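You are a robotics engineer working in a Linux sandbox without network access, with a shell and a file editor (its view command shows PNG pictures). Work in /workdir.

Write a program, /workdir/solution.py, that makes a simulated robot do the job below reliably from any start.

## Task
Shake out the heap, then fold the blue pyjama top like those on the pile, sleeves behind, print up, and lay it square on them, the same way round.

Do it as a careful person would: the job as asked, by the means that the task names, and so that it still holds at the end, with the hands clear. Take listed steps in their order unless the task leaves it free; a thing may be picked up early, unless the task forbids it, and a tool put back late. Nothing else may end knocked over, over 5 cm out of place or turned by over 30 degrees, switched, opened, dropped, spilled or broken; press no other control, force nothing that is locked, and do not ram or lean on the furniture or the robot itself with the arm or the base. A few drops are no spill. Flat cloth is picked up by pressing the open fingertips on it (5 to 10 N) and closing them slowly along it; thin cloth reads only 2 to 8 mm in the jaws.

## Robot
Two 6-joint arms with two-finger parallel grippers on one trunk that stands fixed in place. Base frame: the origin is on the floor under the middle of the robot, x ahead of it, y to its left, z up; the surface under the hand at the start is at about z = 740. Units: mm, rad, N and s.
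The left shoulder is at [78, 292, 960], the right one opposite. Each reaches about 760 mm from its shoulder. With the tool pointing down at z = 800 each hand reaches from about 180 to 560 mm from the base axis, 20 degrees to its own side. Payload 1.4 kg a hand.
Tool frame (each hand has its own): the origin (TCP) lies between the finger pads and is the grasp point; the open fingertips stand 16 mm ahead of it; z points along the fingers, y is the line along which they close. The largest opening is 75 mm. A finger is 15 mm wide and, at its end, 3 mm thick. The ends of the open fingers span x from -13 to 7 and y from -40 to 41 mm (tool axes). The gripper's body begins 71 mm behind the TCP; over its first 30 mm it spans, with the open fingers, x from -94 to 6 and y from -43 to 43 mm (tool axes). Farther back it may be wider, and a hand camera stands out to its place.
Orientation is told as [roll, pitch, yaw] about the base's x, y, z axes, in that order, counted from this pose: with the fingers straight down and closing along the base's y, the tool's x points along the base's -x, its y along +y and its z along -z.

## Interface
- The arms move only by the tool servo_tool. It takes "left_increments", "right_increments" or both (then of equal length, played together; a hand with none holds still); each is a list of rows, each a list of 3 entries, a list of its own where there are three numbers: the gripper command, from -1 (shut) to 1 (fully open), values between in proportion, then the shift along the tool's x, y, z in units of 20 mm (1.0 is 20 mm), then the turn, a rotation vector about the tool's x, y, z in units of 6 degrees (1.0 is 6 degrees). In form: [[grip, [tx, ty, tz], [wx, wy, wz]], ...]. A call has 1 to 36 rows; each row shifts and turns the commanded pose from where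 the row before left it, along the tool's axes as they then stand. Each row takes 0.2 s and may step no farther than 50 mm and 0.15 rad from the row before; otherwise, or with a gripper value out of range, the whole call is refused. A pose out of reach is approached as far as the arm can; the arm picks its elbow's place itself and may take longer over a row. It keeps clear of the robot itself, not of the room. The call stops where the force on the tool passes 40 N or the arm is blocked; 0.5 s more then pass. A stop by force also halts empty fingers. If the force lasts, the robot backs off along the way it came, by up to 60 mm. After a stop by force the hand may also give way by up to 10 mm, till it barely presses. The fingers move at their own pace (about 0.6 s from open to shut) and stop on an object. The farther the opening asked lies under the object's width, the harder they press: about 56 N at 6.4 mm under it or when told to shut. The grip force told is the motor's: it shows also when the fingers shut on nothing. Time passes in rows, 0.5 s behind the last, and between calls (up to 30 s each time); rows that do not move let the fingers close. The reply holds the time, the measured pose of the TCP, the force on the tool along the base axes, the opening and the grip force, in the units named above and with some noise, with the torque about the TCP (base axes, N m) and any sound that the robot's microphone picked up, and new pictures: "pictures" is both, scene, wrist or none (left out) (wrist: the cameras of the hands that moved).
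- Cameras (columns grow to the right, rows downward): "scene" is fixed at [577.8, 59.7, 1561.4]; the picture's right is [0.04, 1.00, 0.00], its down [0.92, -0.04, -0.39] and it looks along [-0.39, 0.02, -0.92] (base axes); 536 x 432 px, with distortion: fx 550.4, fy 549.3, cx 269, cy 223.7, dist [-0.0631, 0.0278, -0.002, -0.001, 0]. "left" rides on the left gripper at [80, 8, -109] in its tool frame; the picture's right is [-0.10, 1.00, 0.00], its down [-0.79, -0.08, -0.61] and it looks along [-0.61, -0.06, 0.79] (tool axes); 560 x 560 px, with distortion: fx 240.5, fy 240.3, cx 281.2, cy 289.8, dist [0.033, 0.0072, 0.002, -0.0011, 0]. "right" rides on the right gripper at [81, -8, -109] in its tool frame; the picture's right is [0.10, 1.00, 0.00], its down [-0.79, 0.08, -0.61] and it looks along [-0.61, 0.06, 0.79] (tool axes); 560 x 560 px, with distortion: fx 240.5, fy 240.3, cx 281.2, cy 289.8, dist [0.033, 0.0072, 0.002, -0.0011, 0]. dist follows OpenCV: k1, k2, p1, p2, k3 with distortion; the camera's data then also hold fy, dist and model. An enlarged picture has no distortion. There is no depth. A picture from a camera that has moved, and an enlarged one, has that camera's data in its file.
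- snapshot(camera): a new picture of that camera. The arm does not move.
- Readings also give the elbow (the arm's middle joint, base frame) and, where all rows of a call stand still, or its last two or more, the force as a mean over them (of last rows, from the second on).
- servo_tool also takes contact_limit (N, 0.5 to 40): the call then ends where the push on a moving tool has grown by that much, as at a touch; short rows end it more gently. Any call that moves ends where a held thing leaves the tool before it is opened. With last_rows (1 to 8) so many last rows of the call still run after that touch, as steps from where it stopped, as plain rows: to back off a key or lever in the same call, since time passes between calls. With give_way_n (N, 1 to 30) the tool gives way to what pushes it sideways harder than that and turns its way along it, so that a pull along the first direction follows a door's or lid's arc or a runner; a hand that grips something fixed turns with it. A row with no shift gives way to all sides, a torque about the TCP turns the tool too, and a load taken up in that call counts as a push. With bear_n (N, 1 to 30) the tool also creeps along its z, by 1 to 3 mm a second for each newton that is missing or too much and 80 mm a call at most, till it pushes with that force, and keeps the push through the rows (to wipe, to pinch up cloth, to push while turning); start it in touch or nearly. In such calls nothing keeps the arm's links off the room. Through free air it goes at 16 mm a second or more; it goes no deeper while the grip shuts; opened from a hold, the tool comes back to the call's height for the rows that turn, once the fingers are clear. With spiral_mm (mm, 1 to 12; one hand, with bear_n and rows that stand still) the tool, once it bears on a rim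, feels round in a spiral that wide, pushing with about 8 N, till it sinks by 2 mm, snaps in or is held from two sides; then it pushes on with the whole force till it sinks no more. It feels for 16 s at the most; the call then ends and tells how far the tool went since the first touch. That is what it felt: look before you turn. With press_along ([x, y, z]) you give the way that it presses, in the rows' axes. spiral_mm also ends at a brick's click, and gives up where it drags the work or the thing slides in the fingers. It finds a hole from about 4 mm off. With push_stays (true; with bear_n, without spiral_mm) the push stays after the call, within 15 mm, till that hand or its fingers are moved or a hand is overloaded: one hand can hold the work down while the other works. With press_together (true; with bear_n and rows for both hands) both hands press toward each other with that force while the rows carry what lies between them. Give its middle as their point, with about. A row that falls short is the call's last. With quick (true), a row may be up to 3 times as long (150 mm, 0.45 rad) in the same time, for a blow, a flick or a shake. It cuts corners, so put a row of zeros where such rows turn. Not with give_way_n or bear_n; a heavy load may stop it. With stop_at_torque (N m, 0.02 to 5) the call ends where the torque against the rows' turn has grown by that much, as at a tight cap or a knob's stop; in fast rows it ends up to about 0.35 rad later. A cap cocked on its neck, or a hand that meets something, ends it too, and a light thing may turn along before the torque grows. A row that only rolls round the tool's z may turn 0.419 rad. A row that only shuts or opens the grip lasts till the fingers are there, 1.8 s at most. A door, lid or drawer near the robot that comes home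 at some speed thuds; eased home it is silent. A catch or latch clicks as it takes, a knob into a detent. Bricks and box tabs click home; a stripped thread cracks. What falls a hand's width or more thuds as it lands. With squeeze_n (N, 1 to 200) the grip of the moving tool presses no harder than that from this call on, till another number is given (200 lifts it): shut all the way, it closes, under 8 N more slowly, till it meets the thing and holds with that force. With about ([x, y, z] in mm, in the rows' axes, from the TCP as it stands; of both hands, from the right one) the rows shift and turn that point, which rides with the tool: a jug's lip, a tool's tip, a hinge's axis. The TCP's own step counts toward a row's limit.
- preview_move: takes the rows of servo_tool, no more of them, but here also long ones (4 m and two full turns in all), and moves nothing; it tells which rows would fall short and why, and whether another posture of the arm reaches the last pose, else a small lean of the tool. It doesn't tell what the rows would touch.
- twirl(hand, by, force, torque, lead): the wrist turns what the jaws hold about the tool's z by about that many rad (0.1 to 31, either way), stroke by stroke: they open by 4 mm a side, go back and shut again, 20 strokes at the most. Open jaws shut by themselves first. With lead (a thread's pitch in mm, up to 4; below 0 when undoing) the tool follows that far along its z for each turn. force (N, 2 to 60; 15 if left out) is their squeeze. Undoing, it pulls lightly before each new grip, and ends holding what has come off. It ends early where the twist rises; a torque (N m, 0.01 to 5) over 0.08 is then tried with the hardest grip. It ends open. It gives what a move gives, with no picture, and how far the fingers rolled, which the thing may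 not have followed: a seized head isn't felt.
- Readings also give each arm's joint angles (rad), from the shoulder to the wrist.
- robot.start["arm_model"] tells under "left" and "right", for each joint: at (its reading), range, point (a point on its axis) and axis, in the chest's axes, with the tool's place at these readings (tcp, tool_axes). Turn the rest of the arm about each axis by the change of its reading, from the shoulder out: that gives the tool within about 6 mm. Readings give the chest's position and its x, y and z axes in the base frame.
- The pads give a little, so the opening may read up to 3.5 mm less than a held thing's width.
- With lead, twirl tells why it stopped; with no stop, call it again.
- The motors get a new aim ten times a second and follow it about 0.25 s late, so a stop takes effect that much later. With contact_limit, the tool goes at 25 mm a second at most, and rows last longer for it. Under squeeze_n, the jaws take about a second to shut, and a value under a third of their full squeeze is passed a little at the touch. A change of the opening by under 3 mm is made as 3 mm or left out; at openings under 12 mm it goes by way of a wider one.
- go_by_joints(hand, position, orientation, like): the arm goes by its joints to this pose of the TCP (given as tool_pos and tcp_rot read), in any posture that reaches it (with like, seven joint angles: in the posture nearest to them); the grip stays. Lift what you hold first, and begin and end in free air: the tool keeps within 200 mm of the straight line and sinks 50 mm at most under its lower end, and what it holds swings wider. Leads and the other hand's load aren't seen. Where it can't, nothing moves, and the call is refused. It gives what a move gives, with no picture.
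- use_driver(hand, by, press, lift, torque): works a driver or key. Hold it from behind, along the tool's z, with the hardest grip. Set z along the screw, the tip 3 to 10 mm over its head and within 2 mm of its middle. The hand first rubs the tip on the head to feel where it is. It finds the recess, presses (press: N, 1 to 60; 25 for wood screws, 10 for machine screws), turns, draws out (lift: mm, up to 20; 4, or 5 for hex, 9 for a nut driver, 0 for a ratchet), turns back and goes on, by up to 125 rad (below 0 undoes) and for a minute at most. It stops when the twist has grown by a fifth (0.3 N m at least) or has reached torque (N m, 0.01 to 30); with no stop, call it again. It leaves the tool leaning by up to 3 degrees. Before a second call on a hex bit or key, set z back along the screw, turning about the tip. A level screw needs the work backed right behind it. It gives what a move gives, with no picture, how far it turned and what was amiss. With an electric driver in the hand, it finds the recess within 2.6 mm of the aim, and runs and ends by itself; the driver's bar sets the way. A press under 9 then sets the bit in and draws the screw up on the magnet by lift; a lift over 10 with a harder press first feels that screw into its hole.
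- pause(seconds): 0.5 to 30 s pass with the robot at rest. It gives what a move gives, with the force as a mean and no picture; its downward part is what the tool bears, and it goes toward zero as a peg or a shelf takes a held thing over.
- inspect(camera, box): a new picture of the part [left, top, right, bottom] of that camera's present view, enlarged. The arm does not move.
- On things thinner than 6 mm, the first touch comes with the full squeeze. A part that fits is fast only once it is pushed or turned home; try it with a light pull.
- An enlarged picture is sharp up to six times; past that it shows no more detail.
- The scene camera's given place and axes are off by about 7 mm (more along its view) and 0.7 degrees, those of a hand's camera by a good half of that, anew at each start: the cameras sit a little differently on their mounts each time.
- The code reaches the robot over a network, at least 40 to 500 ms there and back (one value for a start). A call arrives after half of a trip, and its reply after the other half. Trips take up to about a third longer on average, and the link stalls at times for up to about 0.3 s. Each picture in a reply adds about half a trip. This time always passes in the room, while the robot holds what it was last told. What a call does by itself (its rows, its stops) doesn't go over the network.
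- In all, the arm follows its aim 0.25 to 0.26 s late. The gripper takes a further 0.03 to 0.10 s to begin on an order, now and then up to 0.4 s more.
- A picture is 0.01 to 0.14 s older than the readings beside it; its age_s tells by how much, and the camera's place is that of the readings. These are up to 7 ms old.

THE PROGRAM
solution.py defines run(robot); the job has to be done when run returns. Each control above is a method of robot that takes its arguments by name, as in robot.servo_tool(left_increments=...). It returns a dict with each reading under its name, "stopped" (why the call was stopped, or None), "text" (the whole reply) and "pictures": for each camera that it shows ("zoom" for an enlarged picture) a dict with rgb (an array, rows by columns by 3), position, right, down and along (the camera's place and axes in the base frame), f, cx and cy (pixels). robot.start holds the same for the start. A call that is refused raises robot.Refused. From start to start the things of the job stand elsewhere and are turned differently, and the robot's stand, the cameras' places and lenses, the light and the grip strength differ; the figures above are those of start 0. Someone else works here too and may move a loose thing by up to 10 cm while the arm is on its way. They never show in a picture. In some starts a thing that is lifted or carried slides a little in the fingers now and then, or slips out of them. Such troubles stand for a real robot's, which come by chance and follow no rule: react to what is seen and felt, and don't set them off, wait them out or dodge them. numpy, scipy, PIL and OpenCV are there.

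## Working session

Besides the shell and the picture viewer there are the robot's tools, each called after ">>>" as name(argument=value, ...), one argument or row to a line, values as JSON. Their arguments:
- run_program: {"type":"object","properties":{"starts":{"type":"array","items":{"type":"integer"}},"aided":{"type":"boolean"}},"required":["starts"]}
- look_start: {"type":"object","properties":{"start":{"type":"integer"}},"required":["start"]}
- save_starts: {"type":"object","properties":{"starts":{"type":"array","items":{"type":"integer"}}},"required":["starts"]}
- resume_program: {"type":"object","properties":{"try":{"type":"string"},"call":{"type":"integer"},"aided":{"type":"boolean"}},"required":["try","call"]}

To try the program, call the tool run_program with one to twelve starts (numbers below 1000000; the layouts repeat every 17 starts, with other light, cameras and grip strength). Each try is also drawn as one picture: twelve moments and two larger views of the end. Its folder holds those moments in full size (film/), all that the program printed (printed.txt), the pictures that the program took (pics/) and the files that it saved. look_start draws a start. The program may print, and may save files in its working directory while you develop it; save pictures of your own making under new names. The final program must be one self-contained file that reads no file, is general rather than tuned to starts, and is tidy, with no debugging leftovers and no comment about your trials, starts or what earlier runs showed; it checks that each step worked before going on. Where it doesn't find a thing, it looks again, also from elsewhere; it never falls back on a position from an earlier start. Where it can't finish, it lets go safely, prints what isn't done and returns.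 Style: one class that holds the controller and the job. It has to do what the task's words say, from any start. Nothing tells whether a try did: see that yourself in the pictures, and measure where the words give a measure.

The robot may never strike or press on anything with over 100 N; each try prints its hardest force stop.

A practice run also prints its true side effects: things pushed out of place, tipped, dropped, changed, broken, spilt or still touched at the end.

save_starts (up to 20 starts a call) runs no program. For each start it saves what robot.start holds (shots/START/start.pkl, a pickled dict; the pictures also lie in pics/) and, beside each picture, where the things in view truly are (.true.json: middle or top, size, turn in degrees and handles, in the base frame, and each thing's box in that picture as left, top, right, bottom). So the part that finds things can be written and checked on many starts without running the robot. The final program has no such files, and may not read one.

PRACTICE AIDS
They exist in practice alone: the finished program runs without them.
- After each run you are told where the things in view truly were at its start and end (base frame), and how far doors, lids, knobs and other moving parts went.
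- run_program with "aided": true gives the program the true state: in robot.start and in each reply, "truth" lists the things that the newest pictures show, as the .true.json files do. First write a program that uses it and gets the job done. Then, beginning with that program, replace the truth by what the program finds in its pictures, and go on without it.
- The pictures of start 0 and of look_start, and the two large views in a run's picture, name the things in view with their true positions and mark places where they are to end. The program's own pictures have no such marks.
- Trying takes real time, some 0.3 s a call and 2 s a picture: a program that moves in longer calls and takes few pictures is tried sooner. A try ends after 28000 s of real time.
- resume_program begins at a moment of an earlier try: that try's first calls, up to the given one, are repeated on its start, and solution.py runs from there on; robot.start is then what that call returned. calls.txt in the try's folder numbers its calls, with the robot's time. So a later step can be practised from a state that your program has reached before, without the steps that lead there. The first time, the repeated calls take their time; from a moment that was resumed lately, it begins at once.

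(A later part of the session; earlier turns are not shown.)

```bash
cd /workdir; cat dev/c_eye.py dev/d_map.py dev/e_hand.py
```

```text
    # --------------------------------------------------------------- cameras

    def view_of(self, camera, picture):
        """A picture with its lens and, for a hand's camera, the joints and the camera's seat on the tool."""
        left, _, right = np.linalg.svd(np.array([picture["right"], picture["down"], picture["along"]], float).T)
        view = dict(camera=camera, rgb=self.balanced(camera, picture["rgb"]), position=np.array(picture["position"], float),
                    rotation=left @ right, dist=np.array(picture.get("dist", np.zeros(5)), float),
                    lens=np.array([[picture["f"], 0, picture["cx"]],
                                   [0, picture.get("fy", picture["f"]), picture["cy"]], [0, 0, 1]], float))
        if camera in HANDS:
            position, rotation = self.read_pose(camera)
            view["joints"] = joints_for(camera, (position, rotation))
            view["seat"] = rotation.T @ (view["position"] - position), rotation.T @ view["rotation"]
        view["lines"] = self.find_lines(view)
        return view

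    def balanced(self, camera, rgb):
        """The picture with the pale surroundings of that camera's first picture as grey of value 1."""
        rgb = rgb.astype(np.float32)
        if camera not in self.white:
            value = rgb.mean(axis=2)
            self.white[camera] = np.median(rgb[value > np.percentile(value, 75)], axis=0)
        return rgb / self.white[camera]

    @staticmethod
    def rays(view, pixels):
        """Unit rays through pixels, in the camera's axes."""
        flat = cv2.undistortPoints(np.asarray(pixels, float).reshape(-1, 1, 2), view["lens"], view["dist"])
        rays = np.c_[flat.reshape(-1, 2), np.ones(len(flat))]
        return rays / np.linalg.norm(rays, axis=1)[:, None]

    @staticmethod
    def project(view, points):
        """Pixels at which points appear; far outside the picture for points that the lens doesn't cover."""
        local = (points - view["position"]) @ view["rotation"]
        depth = np.maximum(local[..., 2], 1e-3)
        x, y = local[..., 0] / depth, local[..., 1] / depth
        covered = x * x + y * y < 3.5
        x, y = np.where(covered, x, 2.0), np.where(covered, y, 2.0)
        k1, k2, p1, p2, k3 = view["dist"]
        r2 = x * x + y * y
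        gain = 1 + r2 * (k1 + r2 * (k2 + r2 * k3))
        u = view["lens"][0, 0] * (x * gain + 2 * p1 * x * y + p2 * (r2 + 2 * x * x)) + view["lens"][0, 2]
        v = view["lens"][1, 1] * (y * gain + p1 * (r2 + 2 * y * y) + 2 * p2 * x * y) + view["lens"][1, 2]
        return np.where(covered, u, -99).astype(np.float32), np.where(covered, v, -99).astype(np.float32)

    def find_lines(self, view):
        """Straight edges of the room: the rays to their two ends and their lengths in pixels."""
        rgb = cv2.GaussianBlur(view["rgb"], (0, 0), 0.8)
        grey = rgb.mean(axis=2)
        white = np.percentile(grey, 99)
        stretched = np.clip((grey / white - 0.25) * 340, 0, 255).astype(np.uint8)
        found = cv2.createLineSegmentDetector(0, 0.8, 0.6, 0.6).detect(stretched)[0]
        ends = np.zeros((0, 2, 2)) if found is None else found.reshape(-1, 2, 2)
        other = (rgb.max(axis=2) < 0.3 * white) | (rgb[..., 2] > 1.3 * rgb[..., 0])
        other = cv2.dilate(other.astype(np.uint8), np.ones((9, 9)))
        along = ends[:, :1] + (ends[:, 1:] - ends[:, :1]) * np.linspace(0, 1, 7)[:, None]
        on_other = ndimage.map_coordinates(other, [along[..., 1], along[..., 0]], order=0, mode="nearest")
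        length = np.linalg.norm(ends[:, 0] - ends[:, 1], axis=1)
        keep = (length > 18) & (on_other.mean(axis=1) < 0.5)
        if not keep.any():
            return np.zeros((0, 3)), np.zeros((0, 3)), np.zeros(0)
        return self.rays(view, ends[keep, 0]), self.rays(view, ends[keep, 1]), length[keep]

    @staticmethod
    def line_planes(view):
        """Normals of the planes through the camera and each line, and how far (rad) each may be off."""
        first, second, length = view["lines"]
        normals = np.cross(first, second)
        return normals / np.linalg.norm(normals, axis=1)[:, None], 0.002 + 0.35 / length

    def line_score(self, view, rotations, blur):
        """How well the lines run along the room's axes under each camera-to-room rotation."""
        normals, error = self.line_planes(view)
        off = np.abs(np.einsum("mij,nj->mni", rotations, normals)).min(axis=2)
        return (np.sqrt(view["lines"][2]) * np.exp(-0.5 * (off / np.hypot(error, blur)) ** 2)).sum(axis=1)

    def align(self, view, guess, leeway, blurs):
        """Refines a camera-to-room rotation on the lines; gives it with its information matrix."""
        normals, error = self.line_planes(view)
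        rotation = guess
        for blur in blurs:
            turned = normals @ rotation.T
            axis = np.abs(turned).argmin(axis=1)
            off, spread = turned[np.arange(len(turned)), axis], np.hypot(error, blur)
            weight = 1 / spread ** 2 / (1 + (off / spread / 2) ** 2) ** 2
            slope = np.cross(turned, np.eye(3)[axis])
            information = slope.T @ (slope * weight[:, None]) + np.eye(3) / leeway ** 2
            pull = slope.T @ (weight * off) + to_rotvec(rotation @ guess.T) / leeway ** 2
            rotation = from_rotvec(-np.linalg.solve(information, pull)) @ rotation
        return rotation, information

    def camera_pose(self, view, wrist_error, mount_error):
        position, rotation = pose_for(view["camera"], view["joints"] + wrist_error)
        seat = view["seat"][0] + self.seat_error[view["camera"]]
        return position + rotation @ seat, rotation @ from_rotvec(mount_error) @ view["seat"][1]

    def seat_camera(self, hand, views):
        """Finds where a camera truly sits on its hand from where the open fingertips show in its views."""
        views = [view for view in views if view["camera"] == hand]
        grey = np.max([cv2.GaussianBlur(view["rgb"].mean(axis=2), (0, 0), 0.6) for view in views], axis=0)
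        seat, rotation = views[0]["seat"]
        on_tool = dict(views[0], position=seat, rotation=from_rotvec(self.mount_error[hand]) @ rotation)
        tips = []
        for side in (-1, 1):
            grid = Frame((0, side * OPEN_TIP[1]), 0, (-35, 30), (-18, 18), 0.25)
            patch = cv2.remap(grey, *self.project(on_tool, grid.points(OPEN_TIP[2])), cv2.INTER_LINEAR)
            finger = grid.cells(patch <= (np.percentile(patch, 3) + np.percentile(patch, 80)) / 2)
            tips.append(at_height(grid.xy(*finger[finger[:, 0] > finger[:, 0].max() - 2].mean(axis=0)), OPEN_TIP[2]))
        scale = 2 * OPEN_TIP[1] / np.linalg.norm(tips[1] - tips[0])
        error = OPEN_TIP * (1, 0, 1) - scale * (np.mean(tips, axis=0) - seat) - seat
        if np.linalg.norm(error) < 20:
            self.seat_error[hand] = error

    def calibrate(self, views):
        """Finds the room's yaw and the offsets of the wrist joints from the room's straight lines."""
        views = [view for view in views if view["camera"] in HANDS and len(view["lines"][2]) > 10]
        span = np.radians(np.arange(-7.5, 7.6, 1.5))
        leans = from_rotvec(np.stack(np.meshgrid(span, span, [0.0]), -1).reshape(-1, 3))
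        yaws = np.arange(-45, 45, 1.5)
        tries = np.array([turn(2, -yaw) for yaw in yaws])[:, None] @ leans
        scores = [self.line_score(view, tries.reshape(-1, 3, 3) @ view["rotation"], 0.012).reshape(len(yaws), -1)
                  for view in views]
        yaw = yaws[np.argmax(ndimage.gaussian_filter1d(sum(score.max(axis=1) for score in scores), 1, mode="wrap"))]
        tries = (np.array([turn(2, -yaw - step) for step in np.arange(-6, 6.1, 1.5)])[:, None] @ leans).reshape(-1, 3, 3)
        measured = []
        for view in views:
            guesses = tries @ view["rotation"]
            best = np.argsort(-self.line_score(view, guesses, 0.012))[:6]
            fits = [self.align(view, guess, 0.07, (0.02, 0.012, 0.008, 0.004, 0.002, 0, 0)) for guess in guesses[best]]
            rotation, information = max(fits, key=lambda fit: self.line_score(view, fit[0][None], 0.002)[0])
            spread = np.linalg.inv(information) + np.eye(3) * np.radians(0.25) ** 2
            measured.append((view, rotation, np.linalg.cholesky(np.linalg.inv(spread)).T))

        def unpack(values, hand):
            own = values[1 + 6 * HANDS.index(hand):][:6]
            return np.r_[0, 0, 0, own[:3]], own[3:]

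        def misfit(values):
            parts = [values[1:] / np.radians([3, 3, 3, 0.4, 0.4, 0.4] * 2)]
            for view, rotation, weight in measured:
                modelled = turn(2, -values[0]) @ self.camera_pose(view, *unpack(values, view["camera"]))[1]
                off = weight @ to_rotvec(rotation @ modelled.T)
                parts.append(off / (1 + off @ off / 9) ** 0.4)
            return np.concatenate(parts)

        fit = least_squares(misfit, np.r_[yaw, np.zeros(12)], x_scale=np.r_[1, np.full(12, 0.02)])
        self.room_yaw = fit.x[0]
        for hand in HANDS:
            self.wrist_error[hand], self.mount_error[hand] = unpack(fit.x, hand)
            self.seat_camera(hand, views)

    def locate(self, view):
        """Gives a view its true place and axes."""
        to_room = turn(2, -self.room_yaw)
        if view["camera"] in HANDS:
            hand = view["camera"]
            _, rotation = self.camera_pose(view, self.wrist_error[hand], self.mount_error[hand])
            refined = to_room.T @ self.align(view, to_room @ rotation, 0.007, (0.015, 0.008, 0.004, 0.002, 0))[0]
            sag = to_rotvec(refined @ rotation.T)[:2] @ unit(np.degrees(view["joints"][0]) + 90)
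            wrist_error = self.wrist_error[hand] + [0, 0, 0, sag, 0, 0]
            view["position"] = self.camera_pose(view, wrist_error, self.mount_error[hand])[0]
            view["rotation"] = refined
        return view
    @staticmethod
    def colours(view):
        """Masks of a picture: the blue top with its print, other coloured things, the robot's dark parts."""
        red, green, blue = cv2.GaussianBlur(view["rgb"], (0, 0), 0.7).transpose(2, 0, 1)
        top = (blue > 1.45 * red + 0.015) & (blue > 1.15 * green)
        top = ndimage.binary_fill_holes(cv2.morphologyEx(top.astype(np.uint8), cv2.MORPH_CLOSE, np.ones((3, 3))))
        brightest, dullest = np.maximum(np.maximum(red, green), blue), np.minimum(np.minimum(red, green), blue)
        other = ~top & (brightest > 1.5 * dullest + 0.03)
        dark = cv2.morphologyEx((~top & ~other & (brightest < 0.4)).astype(np.uint8), cv2.MORPH_OPEN, np.ones((4, 4)))
        return top, other, cv2.dilate(dark, np.ones((7, 7))) > 0

    def blue_cells(self, view, grid, z):
        """Which cells of a grid at height z a view shows, and which of them are blue."""
        top, _, dark = self.colours(view)
        u, v = self.project(view, grid.points(z))
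        seen = cv2.remap((~dark).astype(np.uint8), u, v, cv2.INTER_NEAREST) > 0
        return seen, cv2.remap(top.astype(np.float32), u, v, cv2.INTER_LINEAR, borderMode=cv2.BORDER_REPLICATE) > 0.5

    def outline_shift(self, view, outline, point, spread):
        """How far an outline (grid, mask, z) lies off near a point in a close view, and how well it then fits."""
        grid, mask, z = outline
        patch = Frame(point, 0, *[(-2 * spread, 2 * spread)] * 2, 1.0)
        seen, blue = self.blue_cells(view, patch, z)
        wider = Frame(point, 0, *[(-2 * spread - 24, 2 * spread + 24)] * 2, 1.0)
        cells = (grid.st(wider.points(z)) - (grid.s[0], grid.t[0])) / grid.cell
        known = ndimage.map_coordinates(mask.astype(np.float32), cells.transpose(2, 0, 1), order=1)
        weight = seen * np.exp(-np.add.outer(patch.s ** 2, patch.t ** 2) / (2 * spread ** 2))
        if weight.sum() < 300:
            return np.zeros(2), 1.0
        match = cv2.matchTemplate(2 * known - 1, (weight * (2 * blue - 1) / weight.sum()).astype(np.float32), cv2.TM_CCORR)
        shifts = np.stack(np.meshgrid(*[np.arange(24, -25, -1.0)] * 2, indexing="ij"), axis=-1)
        best = np.unravel_index(np.argmax(match - 3.3e-3 / spread * (shifts ** 2).sum(axis=2)), match.shape)
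        return shifts[best], float(match[best])

    def silhouette(self, views, grid, z):
        """The cells of a grid at height z that are blue in every view that shows them."""
        blue, bare = np.zeros(grid.shape, bool), np.zeros(grid.shape, bool)
        for view in views:
            seen, is_top = self.blue_cells(view, grid, z)
            blue |= seen & is_top
            bare |= seen & ~is_top
        labels, count = ndimage.label(ndimage.binary_opening(blue & ~bare))
        if count == 0:
            return np.zeros(grid.shape, bool)
        return ndimage.binary_fill_holes(labels == 1 + np.argmax(np.bincount(labels.ravel())[1:]))

    def look(self, centre, hands=HANDS):
        """Moves hands to where their cameras overlook a place, and gives their located views."""
        poses = {}
        for hand in hands:
            offset = centre - ARM_BASE[hand][:2]
            radius = np.clip(np.linalg.norm(offset) - 260, 200, 420)
            poses[hand] = radial_pose(hand, radius, bearing(offset), 1110, 27)
        self.travel(poses, pictures="wrist")
        return [self.locate(self.view_of(hand, self.reply["pictures"][hand])) for hand in hands]


    # ---------------------------------------------------------------- grasps

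    def grasps_at(self, points, closings, twist=15.0, tilt=5.0, floor=TABLE_Z):
        """Poses with level fingertips at points that close about along bearings (None: any), or None."""
        choices = []
        for hand, point in points.items():
            outward = azimuth(hand, point)
            off = 0.0 if closings[hand] is None else wrap(closings[hand] - 90 - outward, 180)
            offs = [off] + ([off - np.sign(off) * 180] if abs(off) > 60 else [])
            choices.append([(attitude(outward + off, tilt), attitude(outward + off / 2, 20)) for off in offs])
        options = [self.arranged(points, *({hand: own[part] for hand, own in zip(points, choice)} for part in (0, 1)),
                                 twist=twist, level=0.04, floor=floor, rises=(0, 50))
                   for choice in itertools.product(*choices)]
        cost, poses = min(options, key=lambda option: option[0])
        return poses if np.isfinite(cost) else None

    def ways_through(self, stations, turned=0.0, heading=None, twist=15.0):
        """Poses through stations ({hand: fingertip point}, tilt) for hands that turn their load by so many degrees.

        The fingers lean toward the heading, or away from the arm's base.
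        """
        last = {hand: self.aim(hand)[1] for hand in stations[0][0]}
        closings = {hand: bearing(rotation[:, 1]) + turned for hand, rotation in last.items()}
        ways = {hand: [] for hand in last}
        for points, tilt in stations:
            toward = {hand: azimuth(hand, point) if heading is None else heading for hand, point in points.items()}
            wishes = {hand: attitude(toward[hand], tilt, closings[hand] - 90 - toward[hand]) for hand in points}
            cost, poses = self.arranged(points, wishes, last, twist=twist)
            if np.isinf(cost):
                raise Unfinished("the arms cannot carry the top along its way %s" % points)
            for hand, pose in poses.items():
                ways[hand].append(pose)
                last[hand] = pose[1]
        return ways

    def close_view(self, hand):
        view = self.view_of(hand, self.reply["pictures"][hand])
        view["position"], view["rotation"] = self.camera_pose(view, self.wrist_error[hand], self.mount_error[hand])
        return view

    def pinch(self, grasps, outline, opening=40.0, hover=70.0, force=5.5, shares=(1, 1, 0), spread=22):
        """Presses the open fingertips on cloth and closes them along it, after a close look at its outline.

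        Gives, for each hand that holds cloth, the shift by which the look corrected its place.
        """
        for hand in grasps:
            self.opening[hand] = opening
        if not self.travel({hand: raised(pose, hover) for hand, pose in grasps.items()}, pictures="wrist"):
            return {}
        shifts, above = {}, {}
        for hand, (position, rotation) in grasps.items():
            view, point = self.close_view(hand), tips_of(grasps[hand])
            shift, match = self.outline_shift(view, outline, point, spread)
            slant = (point - view["position"])[:2] / (view["position"][2] - point[2])
            shifts[hand] = shift - slant * (slant @ shift) / (slant @ slant + 0.5) if match > 0.8 else np.zeros(2)
            above[hand] = position + at_height(shifts[hand] - 16 * rotation[:2, 2], 22), rotation
            self.note("shift", hand, shift, shifts[hand], round(match, 2))
        if not self.move(above, step=30, settle=2):
            return {}
        paths = {}
        for hand in grasps:
            position, rotation = self.aim(hand)
            aim = position + at_height(0.7 * np.clip(position - self.pose(hand)[0], -12, 12), -22)
            paths[hand] = [(aim - UP * sink, rotation, opening) for sink in (-4, 6, 12, 12)]
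        if not self.play(paths):
            return {}
        for hand in grasps:
            position, rotation = self.aim(hand)
            give = np.sum((position - ARM_BASE[hand])[:2] ** 2) / ARM_STIFFNESS
            aim = at_height(position, self.pose(hand)[0][2] - np.clip(force * give, 9, 30))
            paths[hand] = [(aim, rotation, opening * share) for share in shares]
        self.play(paths)
        return {hand: shifts[hand] for hand in grasps if self.holds(hand)}

    def let_go(self, hands, opening=30.0, rise=70.0):
        self.jaws(hands, opening)
        self.move({hand: raised(self.aim(hand), rise) for hand in hands})

    def shake(self, hands, stroke, times):
        aims = {hand: self.aim(hand) for hand in hands}
        self.play({hand: [(position + share * stroke, rotation, 0.0) for share in [1, 0] * times]
                   for hand, (position, rotation) in aims.items()}, quick=True)

    @staticmethod
    def abreast(frame, stations):
        """Stations of both hands side by side, from (s, height over the table, distance apart, tilt) in a frame."""
        return [({hand: at_height(frame.xy(s, side * width / 2), TABLE_Z + height) for hand, side in zip(HANDS, (1, -1))},
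                 tilt) for s, height, width, tilt in stations]

    def pair(self, frame, stations, toe_in=0.0):
        """Poses of both hands abreast that lean along a frame's heading, turned toward each other by toe_in."""
        ways = {hand: [] for hand in HANDS}
        for points, tilt in self.abreast(frame, stations):
            for hand, side in zip(HANDS, (1, -1)):
                ways[hand].append(self.eased(hand, on_tips(points[hand], attitude(frame.heading - side * toe_in, tilt))))
        return ways
```

```bash
cd /workdir; cat dev/g_pile.py dev/z_dev.py dev/common.py dev/exp7.py
```

```text
    # ------------------------------------------------------------------ pile

    def draw_pile(self, pile, goal):
        """Presses the right hand's open fingertips on the pile and slides it round the arm's base to a frame."""
        base = ARM_BASE["right"][:2]
        first, last = pile.origin - base, goal.origin - base
        swing, twist = wrap(bearing(last) - bearing(first)), wrap(goal.heading - pile.heading)
        grip = pile.st(pile.origin - np.clip(np.linalg.norm(first) - 520, 0, 85) * unit(bearing(first)))
        count = int(np.clip(np.linalg.norm(last - first) / 70, 1, 8)) + 1
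        points, headings = [], []
        for share in np.linspace(0, 1, count):
            radius = np.linalg.norm(first) * (1 - share) + np.linalg.norm(last) * share
            radius += max(370 - radius, 0) * np.sin(np.pi * share)
            frame = Frame(base + radius * unit(bearing(first) + swing * share), pile.heading + twist * share)
            points.append(at_height(frame.xy(*grip), PILE_Z))
            headings.append(bearing(first) + (swing - twist) * 0.3 + twist * share)
        way = []
        for point, heading in zip(points, headings):
            cost, poses = self.arranged({"right": point}, {"right": attitude(heading, 0)},
                                        {"right": way[-1][1] if way else attitude(heading, 20)}, twist=3, level=0.02)
            if np.isinf(cost):
                return False
            way.append(poses["right"])
        self.opening["right"] = 75.0
        if not self.travel({"right": raised(way[0], 50)}):
            return False
        self.move({"right": raised(way[0], 5)}, step=25, settle=1)
        depth = self.press_depth
        self.move({"right": raised(way[0], -depth - np.clip(self.pose("right")[0] - way[0][0] - 5, -8, 8)[2])}, step=15, settle=1)
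        start, sunk = self.pose("right")[0], self.aim("right")[0][2] - way[0][0][2]
        self.move({"right": [raised(pose, sunk) for pose in way[1:]]}, step=22, settle=1)
        short = (way[-1][0] - way[0][0]) - (self.pose("right")[0] - start)
        self.move({"right": (self.aim("right")[0] + at_height(short, 0), way[-1][1])}, step=22, settle=1)
        position, rotation = self.pose("right")
        return self.move({"right": [(at_height(position, self.aim("right")[0][2]), rotation), (position + UP * 70, rotation)]}, step=30)

    def push_way(self, pile, goal):
        """Poses in which the right hand's open fingers push the pile's side straight to a frame, or None."""
        way = pile.st(goal.origin)
        axis = int(abs(way[1]) > abs(way[0]))
        inward = np.eye(2)[axis] * np.sign(way[axis])
        touch = -way / abs(way[axis]) * PILE_HALF[axis] - 9 * inward
        twist = wrap(goal.heading - pile.heading)
        options = []
        for about, tilt in ((0, 24), (180, -4)):
            poses, total = [], 0.0
            for share, back in ((0, 28), (0, 0), (0.5, 0), (1, 0), (1, 22)):
                frame = Frame(pile.xy(*way * share), pile.heading + twist * share)
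                normal = frame.heading + bearing(inward)
                cost, found = self.arranged({"right": at_height(frame.xy(*(touch - back * inward)), TABLE_Z + 9)},
                                            {"right": attitude(normal + about, tilt)}, twist=2, lean=10, level=0.2)
                pose = found["right"]
                leading = np.degrees(np.arcsin(pose[1][:2, 2] @ unit(normal)))
                total += cost if leading > abs(tilt) - 12 and abs(pose[1][2, 1]) < 0.4 else np.inf
                poses.append(raised(pose, 37 * abs(pose[1][2, 1])))
                if np.isinf(total):
                    break
            if np.isfinite(total) and abs(joints_for("right", poses[0])[5] - joints_for("right", poses[-1])[5]) < 2.5:
                options.append((total, poses))
        return min(options, key=lambda option: option[0])[1] if options else None

    def push_plan(self, pile, home):
        """The next push that brings the pile home, straight or by way of one more, and the frame that it leads to."""
        def slant(start, end):
            way = np.abs(pile.st(end) - pile.st(start))
            return np.degrees(np.arctan2(way.min(), way.max()))

        reach = np.linalg.norm(home.origin - pile.origin)
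        twist = np.clip(wrap(home.heading - pile.heading), -reach / 7, reach / 7)
        grid = Frame((pile.origin + home.origin) / 2, pile.heading, (-400, 401), (-400, 401), max(reach / 14, 6))
        options = [(-1e3, home.origin)] if slant(pile.origin, home.origin) < 25 else []
        for stop in grid.points(0).reshape(-1, 3)[:, :2]:
            legs = np.linalg.norm(stop - pile.origin), np.linalg.norm(home.origin - stop)
            if min(legs) > reach / 8 and sum(legs) < 1.7 * reach and self.on_table(stop) > 90:
                slants = slant(pile.origin, stop), slant(stop, home.origin)
                if max(slants) < 22:
                    options.append((np.dot(legs, 1 + np.array(slants) / 40), stop))
        for _, stop in sorted(options, key=lambda option: option[0])[:60]:
            share = np.linalg.norm(stop - pile.origin) / (np.linalg.norm(stop - pile.origin) + np.linalg.norm(home.origin - stop))
            between = Frame(stop, pile.heading + twist * share)
            way = self.push_way(pile, between)
            if way and (share == 1 or self.push_way(between, Frame(home.origin, pile.heading + twist))):
                return way, between
        return None, pile

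    def push_pile(self, way):
        self.opening["right"] = 75.0
        if self.travel({"right": raised(way[0], 80)}):
            self.move({"right": way[:-1]}, step=18, settle=1)
            self.move({"right": [way[-1], raised(way[-1], 90)]}, step=30)

import os, time, pickle
np.set_printoptions(precision=1, suppress=True, linewidth=200)
KNOWN = ['t', 'chest position', 'chest axes', 'stops so far'] + [h + '_' + k for h in HANDS for k in ('tool_pos', 'tcp_rot', 'ft_force', 'moment', 'finger_gap', 'gripper_force', 'joint angles', 'elbow', 'mean force')]
class Dev(TopFolder):
    def __init__(s, robot):
        s.logf = open('log.txt', 'w'); s.t0 = time.time(); s.nd = 0
        s.N = int(os.getcwd().split('start')[-1].split('_')[0])
        super().__init__(robot)
    def log(s, *a):
        s.logf.write(' '.join(str(x) for x in a) + '\n'); s.logf.flush()
    note = log
    def play(s, paths, **kw):
        ok = super().play(paths, **kw); L = s.reply
        if len(next(iter(paths.values()))) <= 36:
            s.log('t %.1f real %d' % (L['t'], time.time() - s.t0), [l for l in L['text'].split('\n') if l.split(':')[0] not in KNOWN and 'joints allow' not in l] or '',
              *['| %s %s e%s F%s g%s' % (h[0], np.round(p[-1][0]).astype(int), np.round(s.pose(h)[0] - p[-1][0]).astype(int), np.round(L[h+'_ft_force']).astype(int), L[h+'_finger_gap']) for h, p in paths.items()])
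        return ok
    def dump(s, name, views, **extra):
        s.nd += 1
        pickle.dump(dict(state={k: v for k, v in s.__dict__.items() if k not in ('robot', 'logf', 'reply') and not isinstance(v, Frame)}, views=views, truth=s.reply.get('truth'), **extra), open('%02d_%s.pkl' % (s.nd, name), 'wb'))
class Exp0(Dev):
    def survey(s):
        views = [s.view_of(c, p) for c, p in s.reply['pictures'].items() if c != 'scene']; s.truth_pile = None
        for l, r in [((330, -5, 1030, 12, 30), (330, -10, 1030, 12, -30)), ((380, -35, 1060, 23, -30), (320, -55, 1060, 15, 30)), ((220, -25, 1110, 32), (220, 25, 1110, 32))]:
            s.move(dict(left=radial_pose('left', *l), right=radial_pose('right', *r)), by_joints=True, settle=1, pictures='wrist')
            views += [s.view_of(c, p) for c, p in s.reply['pictures'].items()]
            for t in s.reply.get('truth', []):
                if 'orange' in t['name']: s.truth_pile = t
        s.calibrate(views)
        return [s.locate(v) for v in views]
    def T(s, key='blue'):
        for t in s.reply.get('truth', []):
            if key in t['name']: s.log('   T', {k: v for k, v in t.items() if k not in ('box',)})
SHIRT = np.array([(a, b * (157 - 9 * (a - 220) / 200)) for a in range(230, 410, 15) for b in (-1, 1)] + [(426, b) for b in range(-110, 111, 20)]
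                 + [(0.53 * (abs(b) - 53) + 5, b) for b in (-135, -120, -105, -90, -75, -60, 60, 75, 90, 105, 120, 135)], float)
class Exp(Exp0):
    def ok(s, h, p): return s.strains({h: p})[0].max() < 4
    def see(s, name, frame, centre_s=200, z=744, hands=HANDS):
        views = s.look(frame.xy(centre_s, 0), hands); s.T()
        g = Frame(frame.origin, frame.heading, (centre_s - 350, centre_s + 350), (-350, 350))
        m = s.silhouette(views, g, z); s.dump(name, views, frame=(frame.origin, frame.heading))
        return g, m, z
    def cuffs(s, views, V):
        g = Frame((450, 0), 0, (-350, 350), (-550, 450)); m = s.silhouette(views[2:], g, 744); P = g.cells(m)
        H = cv2.convexHull(P.astype(np.float32))[:, 0]; D = np.linalg.norm(H[:, None] - H, axis=2); i, j = np.unravel_index(D.argmax(), D.shape)
        ends = sorted([g.xy(*H[i]), g.xy(*H[j])], key=lambda p: -p[1]); a = bearing(ends[0] - ends[1]); o = {}
        for h, e, sg, inset in zip(HANDS, ends, (1, -1), (V['linset'], 20)):
            o[h] = at_height(e - sg * inset * unit(a), 743)
        gr = s.grasps_at(o, dict(left=a + 90 + V['lturn'], right=a + 90), 20); s.log('gap', gap_between(gr), 'closing', [round(wrap(bearing(gr[h][1][:, 1]) - a - 90, 180)) for h in HANDS])
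        return s.pinch(gr, (g, m, 744), opening=35, hover=120)
    def stretch(s, L, x, z, tilt, widths, toe):
        for w in widths:
            s.move(s.pair(L, [(x, z, w, tilt)], toe), settle=1)
            got = np.linalg.norm(np.subtract(*[tips_of(s.pose(h)) for h in HANDS])); s.log('width', w, got)
            if w - got > 22: break
        return min(w, got + 10)
    def fit(s, g, m):
        d = (ndimage.distance_transform_edt(~m) - ndimage.distance_transform_edt(m)) * g.cell
        def f(x):
            q = Frame(x[:2], x[2]).xy(SHIRT[:, 0], SHIRT[:, 1])
            return ndimage.map_coordinates(d, [(q[:, 0] - g.s[0]) / g.cell, (q[:, 1] - g.t[0]) / g.cell], order=1, mode='nearest')
        x = least_squares(lambda x: f(x - 1000), [1000., 1000, 1000], loss='soft_l1', f_scale=8, diff_step=5e-4).x - 1000
        s.log('fit', x, 'res', f(x).round().astype(int))
        return Frame(g.xy(x[0], x[1]), g.heading + x[2])
    def show(s, name, ways):
        s.log(name, 'tilt/closing', {h: [(round(np.degrees(np.arccos(-p[1][2, 2]))), round(bearing(p[1][:, 1]))) for p in w] for h, w in ways.items()}, 'gap', round(s.least_gap(s.rows_through(ways, 35))) if len(ways['left']) > 1 else round(gap_between({h: w[0] for h, w in ways.items()})))
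    def pile(s):
        for t in s.reply.get('truth', []):
            if 'orange' in t['name']: s.truth_pile = t
        return Frame(s.truth_pile['centre'], s.truth_pile['yaw'] + 90)
    def over(s, ctr, name=None):
        h = 'right'; r = np.linalg.norm(ctr - ARM_BASE[h][:2]); az = azimuth(h, ctr)
        s.travel({h: radial_pose(h, max(r - 130, 230), az, 1060, 15)}, pictures='wrist'); s.T(); s.T('orange'); Q = s.pile()
        if name == 'end': s.score(Q)
        if name: s.dump(name, [s.locate(s.view_of(h, s.reply['pictures'][h]))], frame=(Q.xy(114.5, 0), Q.heading + 180))
        return Q
    def on_table(s, p): return 999
    def score(s, Q):
        t = next((t for t in s.reply.get('truth', []) if t['name'].startswith('blue')), None)
        if t: s.log('SCORE', 'corners', Q.st(np.array(t['corners'])).round().astype(int).tolist(), 'neck', Q.st(np.array(t['neck'])).round(), 'top', t['top_z'], 'own', Q.st(np.array(t['own_corners'])).round().astype(int).tolist())
    def spread(s, V):
        robot = s.robot
        views = s.survey(); s.home = s.pile(); held = s.cuffs(views, V); s.log('held', held)
        L = Frame((0, -10), 0)
        s.move({h: raised(s.aim(h), 120) for h in HANDS})
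        s.move(s.pair(L, [(450, 260, 350, 30)], 15)); w = s.stretch(L, 440, 350, 35, (420, 460, 500), 15); s.shake(HANDS, -80 * UP, 2)
        s.move(s.pair(L, [(620, 280, w, 55), (560, 160, w, 40), (420, 70, w, 20), (335, 15, w, 5)], 15), step=40)
        s.let_go(HANDS)
        O = g, m, _ = s.see('flap', L, 450); P = g.cells(m); P = P[P[:, 0] > P[:, 0].max() - 110]; o = {}; C = []
        for h, sg in zip(HANDS, (1, -1)):
            c = P[np.argmax(P[:, 0] + 0.8 * sg * P[:, 1])]; C.append(c - (V['hin'][0], sg * V['hin'][1]))
            o[h] = at_height(L.xy(*C[-1]), 742)
        w = np.linalg.norm(C[0] - C[1]); s.log('hem', C, w)
        held = s.pinch(s.grasps_at(o, dict(left=90, right=90), 25), O, opening=35); s.log('held', held)
        assert len(held) == 2
        s.move(s.pair(L, [(560, 150, w - 10, 30), (440, 400, w - 10, 45)], 10)); w = s.stretch(L, 400, 470, 50, (w + 10,), 10); s.shake(HANDS, -80 * UP, 2)
        D = V['D']; G = Frame(V['hem'], D); far = V['far']; A, n = V['swing']; H = V['H']
        st = [(far - A + A * k / n, H + 10 - 10 * k / n, w, 55) for k in range(n + 1)]
        st += [(far + (12 - far) * a, H + (14 - H) * b, w, 55 - 40 * b) for a, b in V['down']]
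        ways = s.ways_through(s.abreast(G, st), D, twist=25); s.show('B', ways)
        s.move({h: ways[h][0] for h in HANDS}, settle=3)
        s.log('rows', len(s.rows_through({h: ways[h][1:] for h in HANDS}, 145, False, 0.4)['left']), len(st) - 1)
        s.move({h: ways[h][1:] for h in HANDS}, step=145, settle=1, quick=True)
        s.let_go(HANDS, 25, 70)
        F = Frame(G.xy(430, 0), D + 180)
        O = s.see('flat', F)
        return s.fit(*O[:2]), O
    def reversal(s, V, S, w, base, turned):
        hr = V['hr']; end = -92 + V['lopen'] / 2 - V['pull']
        ways = s.ways_through(s.abreast(S, [(-90, 345 + base, w, 30)]), turned, twist=25); s.move(ways, settle=2); s.log('width', w, np.linalg.norm(np.subtract(*[tips_of(s.pose(h)) for h in HANDS])))
        s.robot.snapshot(camera='scene'); rev = 88
        st = [(-70, 305, w, 30), (5, 240, w, 35), (rev + V['over'], hr, w, 45), (rev - V['flat'], hr - 2, w, 45), (rev - hr * 0.55 - V['flat'] / 2, hr * 0.5, w, 35), (end + 12, 34, w, V['etilt']), (end, V['ez'], w, V['etilt'])]
        ways = s.ways_through(s.abreast(S, [(a, b + base, c, d) for a, b, c, d in st]), heading=S.heading, twist=25); s.show('rev', ways)
        s.move(ways, step=V['rstep'], settle=1, pictures='scene')
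        s.release(V, S.heading)
    def release(s, V, heading):
        s.jaws(HANDS, V['ropen']); away = {h: at_height(unit(heading + sg * 90), 0) for h, sg in zip(HANDS, (1, -1))}
        s.move({h: backed(s.aim(h), 30) for h in HANDS}, step=20)
        s.move(s.ways_through([({h: tips_of(s.aim(h)) + away[h] * 30 + UP * 70 for h in HANDS}, 10)], twist=40), step=30)
    def line(s, V, F, O, a):
        T = V['T']; s.log('line', a)
        gr = s.grasps_at({h: at_height(F.xy(a[h], T), 743) for h in HANDS}, {h: F.heading + 90 for h in HANDS}, 15); s.show('line', {h: [gr[h]] for h in HANDS})
        held = s.pinch(gr, O, opening=V['lopen'], force=V['force'], spread=36); s.log('held', held)
        assert len(held) == 2
        w = a['left'] - a['right']; N0 = Frame(F.xy((a['left'] + a['right']) / 2, T), F.heading - 90)
        s.move(s.ways_through(s.abreast(N0, [(5, 60, w, 10), (30, 200, w + 5, 20), (40, 340, w + 5, 30)]), twist=25), step=40)
        return w + V['taut'], N0
    def fetch(s, goal):
        s.park('left'); s.press_depth = 26; s.log('drawn', s.draw_pile(s.home, goal)); Q = s.over(goal.origin, 'pile'); s.T('green')
        return Q
    def planJ(s, V, F, O):
        g, m, _ = O; P = F.st(g.xy(*g.cells(m).T)); line = P[abs(P[:, 1] - V['T']) < 6, 0]
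        w, N0 = s.line(V, F, O, dict(right=line.min() + V['sin'], left=line.max() - V['hemin']))
        E = V['E']; S = Frame(V['strip'], E + 90); s.reversal(V, S, w, 0, wrap(S.heading - N0.heading))
        F = Frame(Frame(V['strip'], E).xy(225, 0), E + 180)
        c = s.home.heading * V['keep']; half = 115 * abs(np.cos(np.radians(c - S.heading))) + 95 * abs(np.sin(np.radians(c - S.heading)))
        goal = np.array([430., 0]); goal[1] = (-92 - half - 30 - S.st(goal)[0]) / np.sin(np.radians(S.heading)); Q = s.fetch(Frame(goal, c))
        g, m, _ = O = s.see('strip', F, z=752); P = g.cells(m); mids = [(a, np.mean([f(P[abs(P[:, 0] - a) < 6, 1]) for f in (np.min, np.max)])) for a in range(90, 360, 15)]
        k = np.polyfit(*np.array(mids).T, 1); F = Frame(F.xy(0, k[1]), F.heading + np.degrees(np.arctan(k[0]))); P = F.st(g.xy(*P.T)); top = np.percentile(P[:, 0], 0.3); a = top + V['L']; W = P[abs(P[:, 0] - a) < 20, 1]
        s.log('strip', 'top', top, 'end', P[:, 0].max(), 'width', W.min(), W.max())
        C = dict(left=(a, W.min() + V['tside']), right=(a, W.max() - V['tside'])); w = C['right'][1] - C['left'][1]
        gr = s.grasps_at({h: at_height(F.xy(*C[h]), 746) for h in HANDS}, {h: F.heading for h in HANDS}, 15); s.show('mid', {h: [gr[h]] for h in HANDS})
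        held = s.pinch(gr, O, opening=V['topen'], force=V['force']); s.log('held', held, gap_between(gr))
        assert len(held) == 2
        G = Frame(F.xy(a, (W.max() + W.min()) / 2), F.heading + 180); w += 4; r = V['topen'] / 2
        s.move(s.ways_through(s.abreast(G, [(0, 100, w, 15), (0, 210, w, 25), (0, 290, w, 30)]), twist=25), step=35)
        ways = s.ways_through(s.abreast(Q, [(115, 290, w, 45), (110, 265 - r, w, 45), (40, 215 - r, w, 40), (-45, 150 - r, w, 35), (-112 + r, 85, w, V['pt']), (-126 + r, 57, w, V['pt'])]), wrap(Q.heading - G.heading), heading=Q.heading, twist=25); s.show('final', ways)
        s.move(ways, step=25, settle=1, pictures='scene'); s.release(V, Q.heading)
        return Q
    def planK(s, V, F, O):
        g, m, _ = O; P = F.st(g.xy(*g.cells(m).T)); a = np.median([P[abs(P[:, 1] - t) < 5, 0].max() for t in (-80, -40, 0, 40, 80)]) - V['lower']; W = P[abs(P[:, 0] - 300) < 10, 1]
        C = dict(left=(a, W.min() + V['mside']), right=(a, W.max() - V['mside'])); w = C['right'][1] - C['left'][1]; s.log('mid', C)
        gr = s.grasps_at({h: at_height(F.xy(*C[h]), 742) for h in HANDS}, {h: F.heading + V['mclose'] for h in HANDS}, 25); s.show('mid', {h: [gr[h]] for h in HANDS})
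        held = s.pinch(gr, O, opening=36, force=V['force']); s.log('held', held)
        assert len(held) == 2
        G = Frame(F.xy(a, (W.max() + W.min()) / 2), F.heading + 180); w += 10
        s.move(s.ways_through(s.abreast(G, [(0, 100, w, 15), (0, 200, w, 25), (0, 280, w, 30)]), twist=25), step=40); s.shake(HANDS, -40 * UP, 1)
        E = V['E']; Hf = Frame(Frame(V['linemid'], E).xy(-105, 92), E)
        ways = s.ways_through(s.abreast(Hf, [(250, 260, w, 45), (245, 205, w, 45), (130, 120, w, 35), (40, 45, w, 25), (10, 12, w, 20)]), wrap(E - G.heading), twist=25); s.show('C', ways)
        s.move(ways, step=35, settle=1); s.let_go(HANDS, 25, 70)
        F = Frame(Hf.xy(228, 0), E + 180); Q = s.fetch(Frame(V['pile'], V['PE']))
        g, m, _ = O = s.see('hem', F, 120, 748); P = g.cells(m); ts = np.arange(-90, 91, 10); k = np.polyfit(ts, [P[abs(P[:, 1] - t) < 5, 0].max() for t in ts], 1)
        F = Frame(F.xy(k[1] - 228, 0), F.heading - np.degrees(np.arctan(k[0]))); v = s.look(F.xy(120, 0)); ys = []
        for view in v:
            u, ww = s.project(view, F.points(752)); im = cv2.remap(view['rgb'], u, ww, cv2.INTER_LINEAR); Y = F.cells((im[..., 0] > 1.6 * im[..., 2]) & (im[..., 1] > 0.8 * im[..., 0]) & (im[..., 0] > 0.5)); Y = Y[(abs(Y[:, 1]) < 120) & (Y[:, 0] > 50) & (Y[:, 0] < 240)]
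            if len(Y): ys.append(Y.mean(0))
        s.log('moon', ys); F = Frame(F.xy(0, np.mean(ys, 0)[1] + V['moon'] if ys else 0), F.heading)
        P = F.st(g.xy(*P.T)); line = P[abs(P[:, 1] - V['T']) < 6, 0]; s.log('packet', P.min(0), P.max(0))
        a = dict(right=line.min() + V['sin'], left=line.max() - V['hemin']); w, N0 = s.line(V, F, O, a)
        S = Frame(Q.xy(228 - (a['left'] + a['right']) / 2 - 114, 0), Q.heading + 90); s.reversal(V, S, w, 42, wrap(S.heading - N0.heading))
        return Q
def run(robot):
    s = Exp(robot); V = VAR[s.N]; s.log(s.N, V)
    try:
        F, O = s.spread(V); Q = getattr(s, 'plan' + V['plan'])(V, F, O)
        s.park('left'); s.over(Q.origin, 'end')
    except Exception as e:
        import traceback; s.log('EXC', repr(e)[:200], [(f.name, f.lineno) for f in traceback.extract_tb(e.__traceback__)])
FAST = ((.1, .16), (.3, .35), (.5, .54), (.7, .72), (.88, .89), (1, 1)); SLOWD = ((.03, .11), (.12, .21), (.22, .31), (.33, .41), (.44, .51), (.55, .61), (.66, .71), (.78, .81), (.9, .91), (1, 1))
B = dict(linset=10, lturn=-40, hin=(8, 20), D=-42, hem=(380, 180), far=320, swing=(200, 3), H=450, down=FAST, T=92, sin=16, hemin=14, lopen=36, force=5.5, E=-42, strip=(510, 70), hr=178, pull=6, taut=10, over=15, flat=15, etilt=30, ez=10, rstep=25, ropen=25,
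         keep=0.5, L=222, tside=20, topen=45, pt=30, plan='J', lower=205, mside=20, mclose=90, linemid=(430, 100), pile=(480, -190), PE=-50, moon=10)
K = dict(B, plan='K', E=-55, PE=-60, linemid=(450, 80), pile=(480, -210), sin=20, hemin=18, lopen=44, ez=16, force=7, taut=6)
VAR = {3: dict(B), 5: dict(B, swing=(200, 2), hin=(4, 20), hr=170), 11: dict(B, swing=(150, 3), down=SLOWD, topen=70, tside=30), 14: dict(B, swing=(240, 3), H=470, hin=(12, 20), topen=70, force=8), 15: dict(B, swing=(200, 4), down=SLOWD, T=85, hr=165, tside=25),
       20: dict(K), 22: dict(K, swing=(200, 2), H=480, mclose=0), 28: dict(K, swing=(150, 2), hin=(4, 20), hr=190), 8: dict(K, down=SLOWD, hin=(12, 20), lopen=56, hr=170), 13: dict(K, swing=(260, 3), lower=212, sin=26),
       4: dict(K, swing=(120, 3), H=430, etilt=45, lopen=36), 6: dict(K, swing=(260, 4), hin=(4, 14), mclose=0, force=9, etilt=15)}
```

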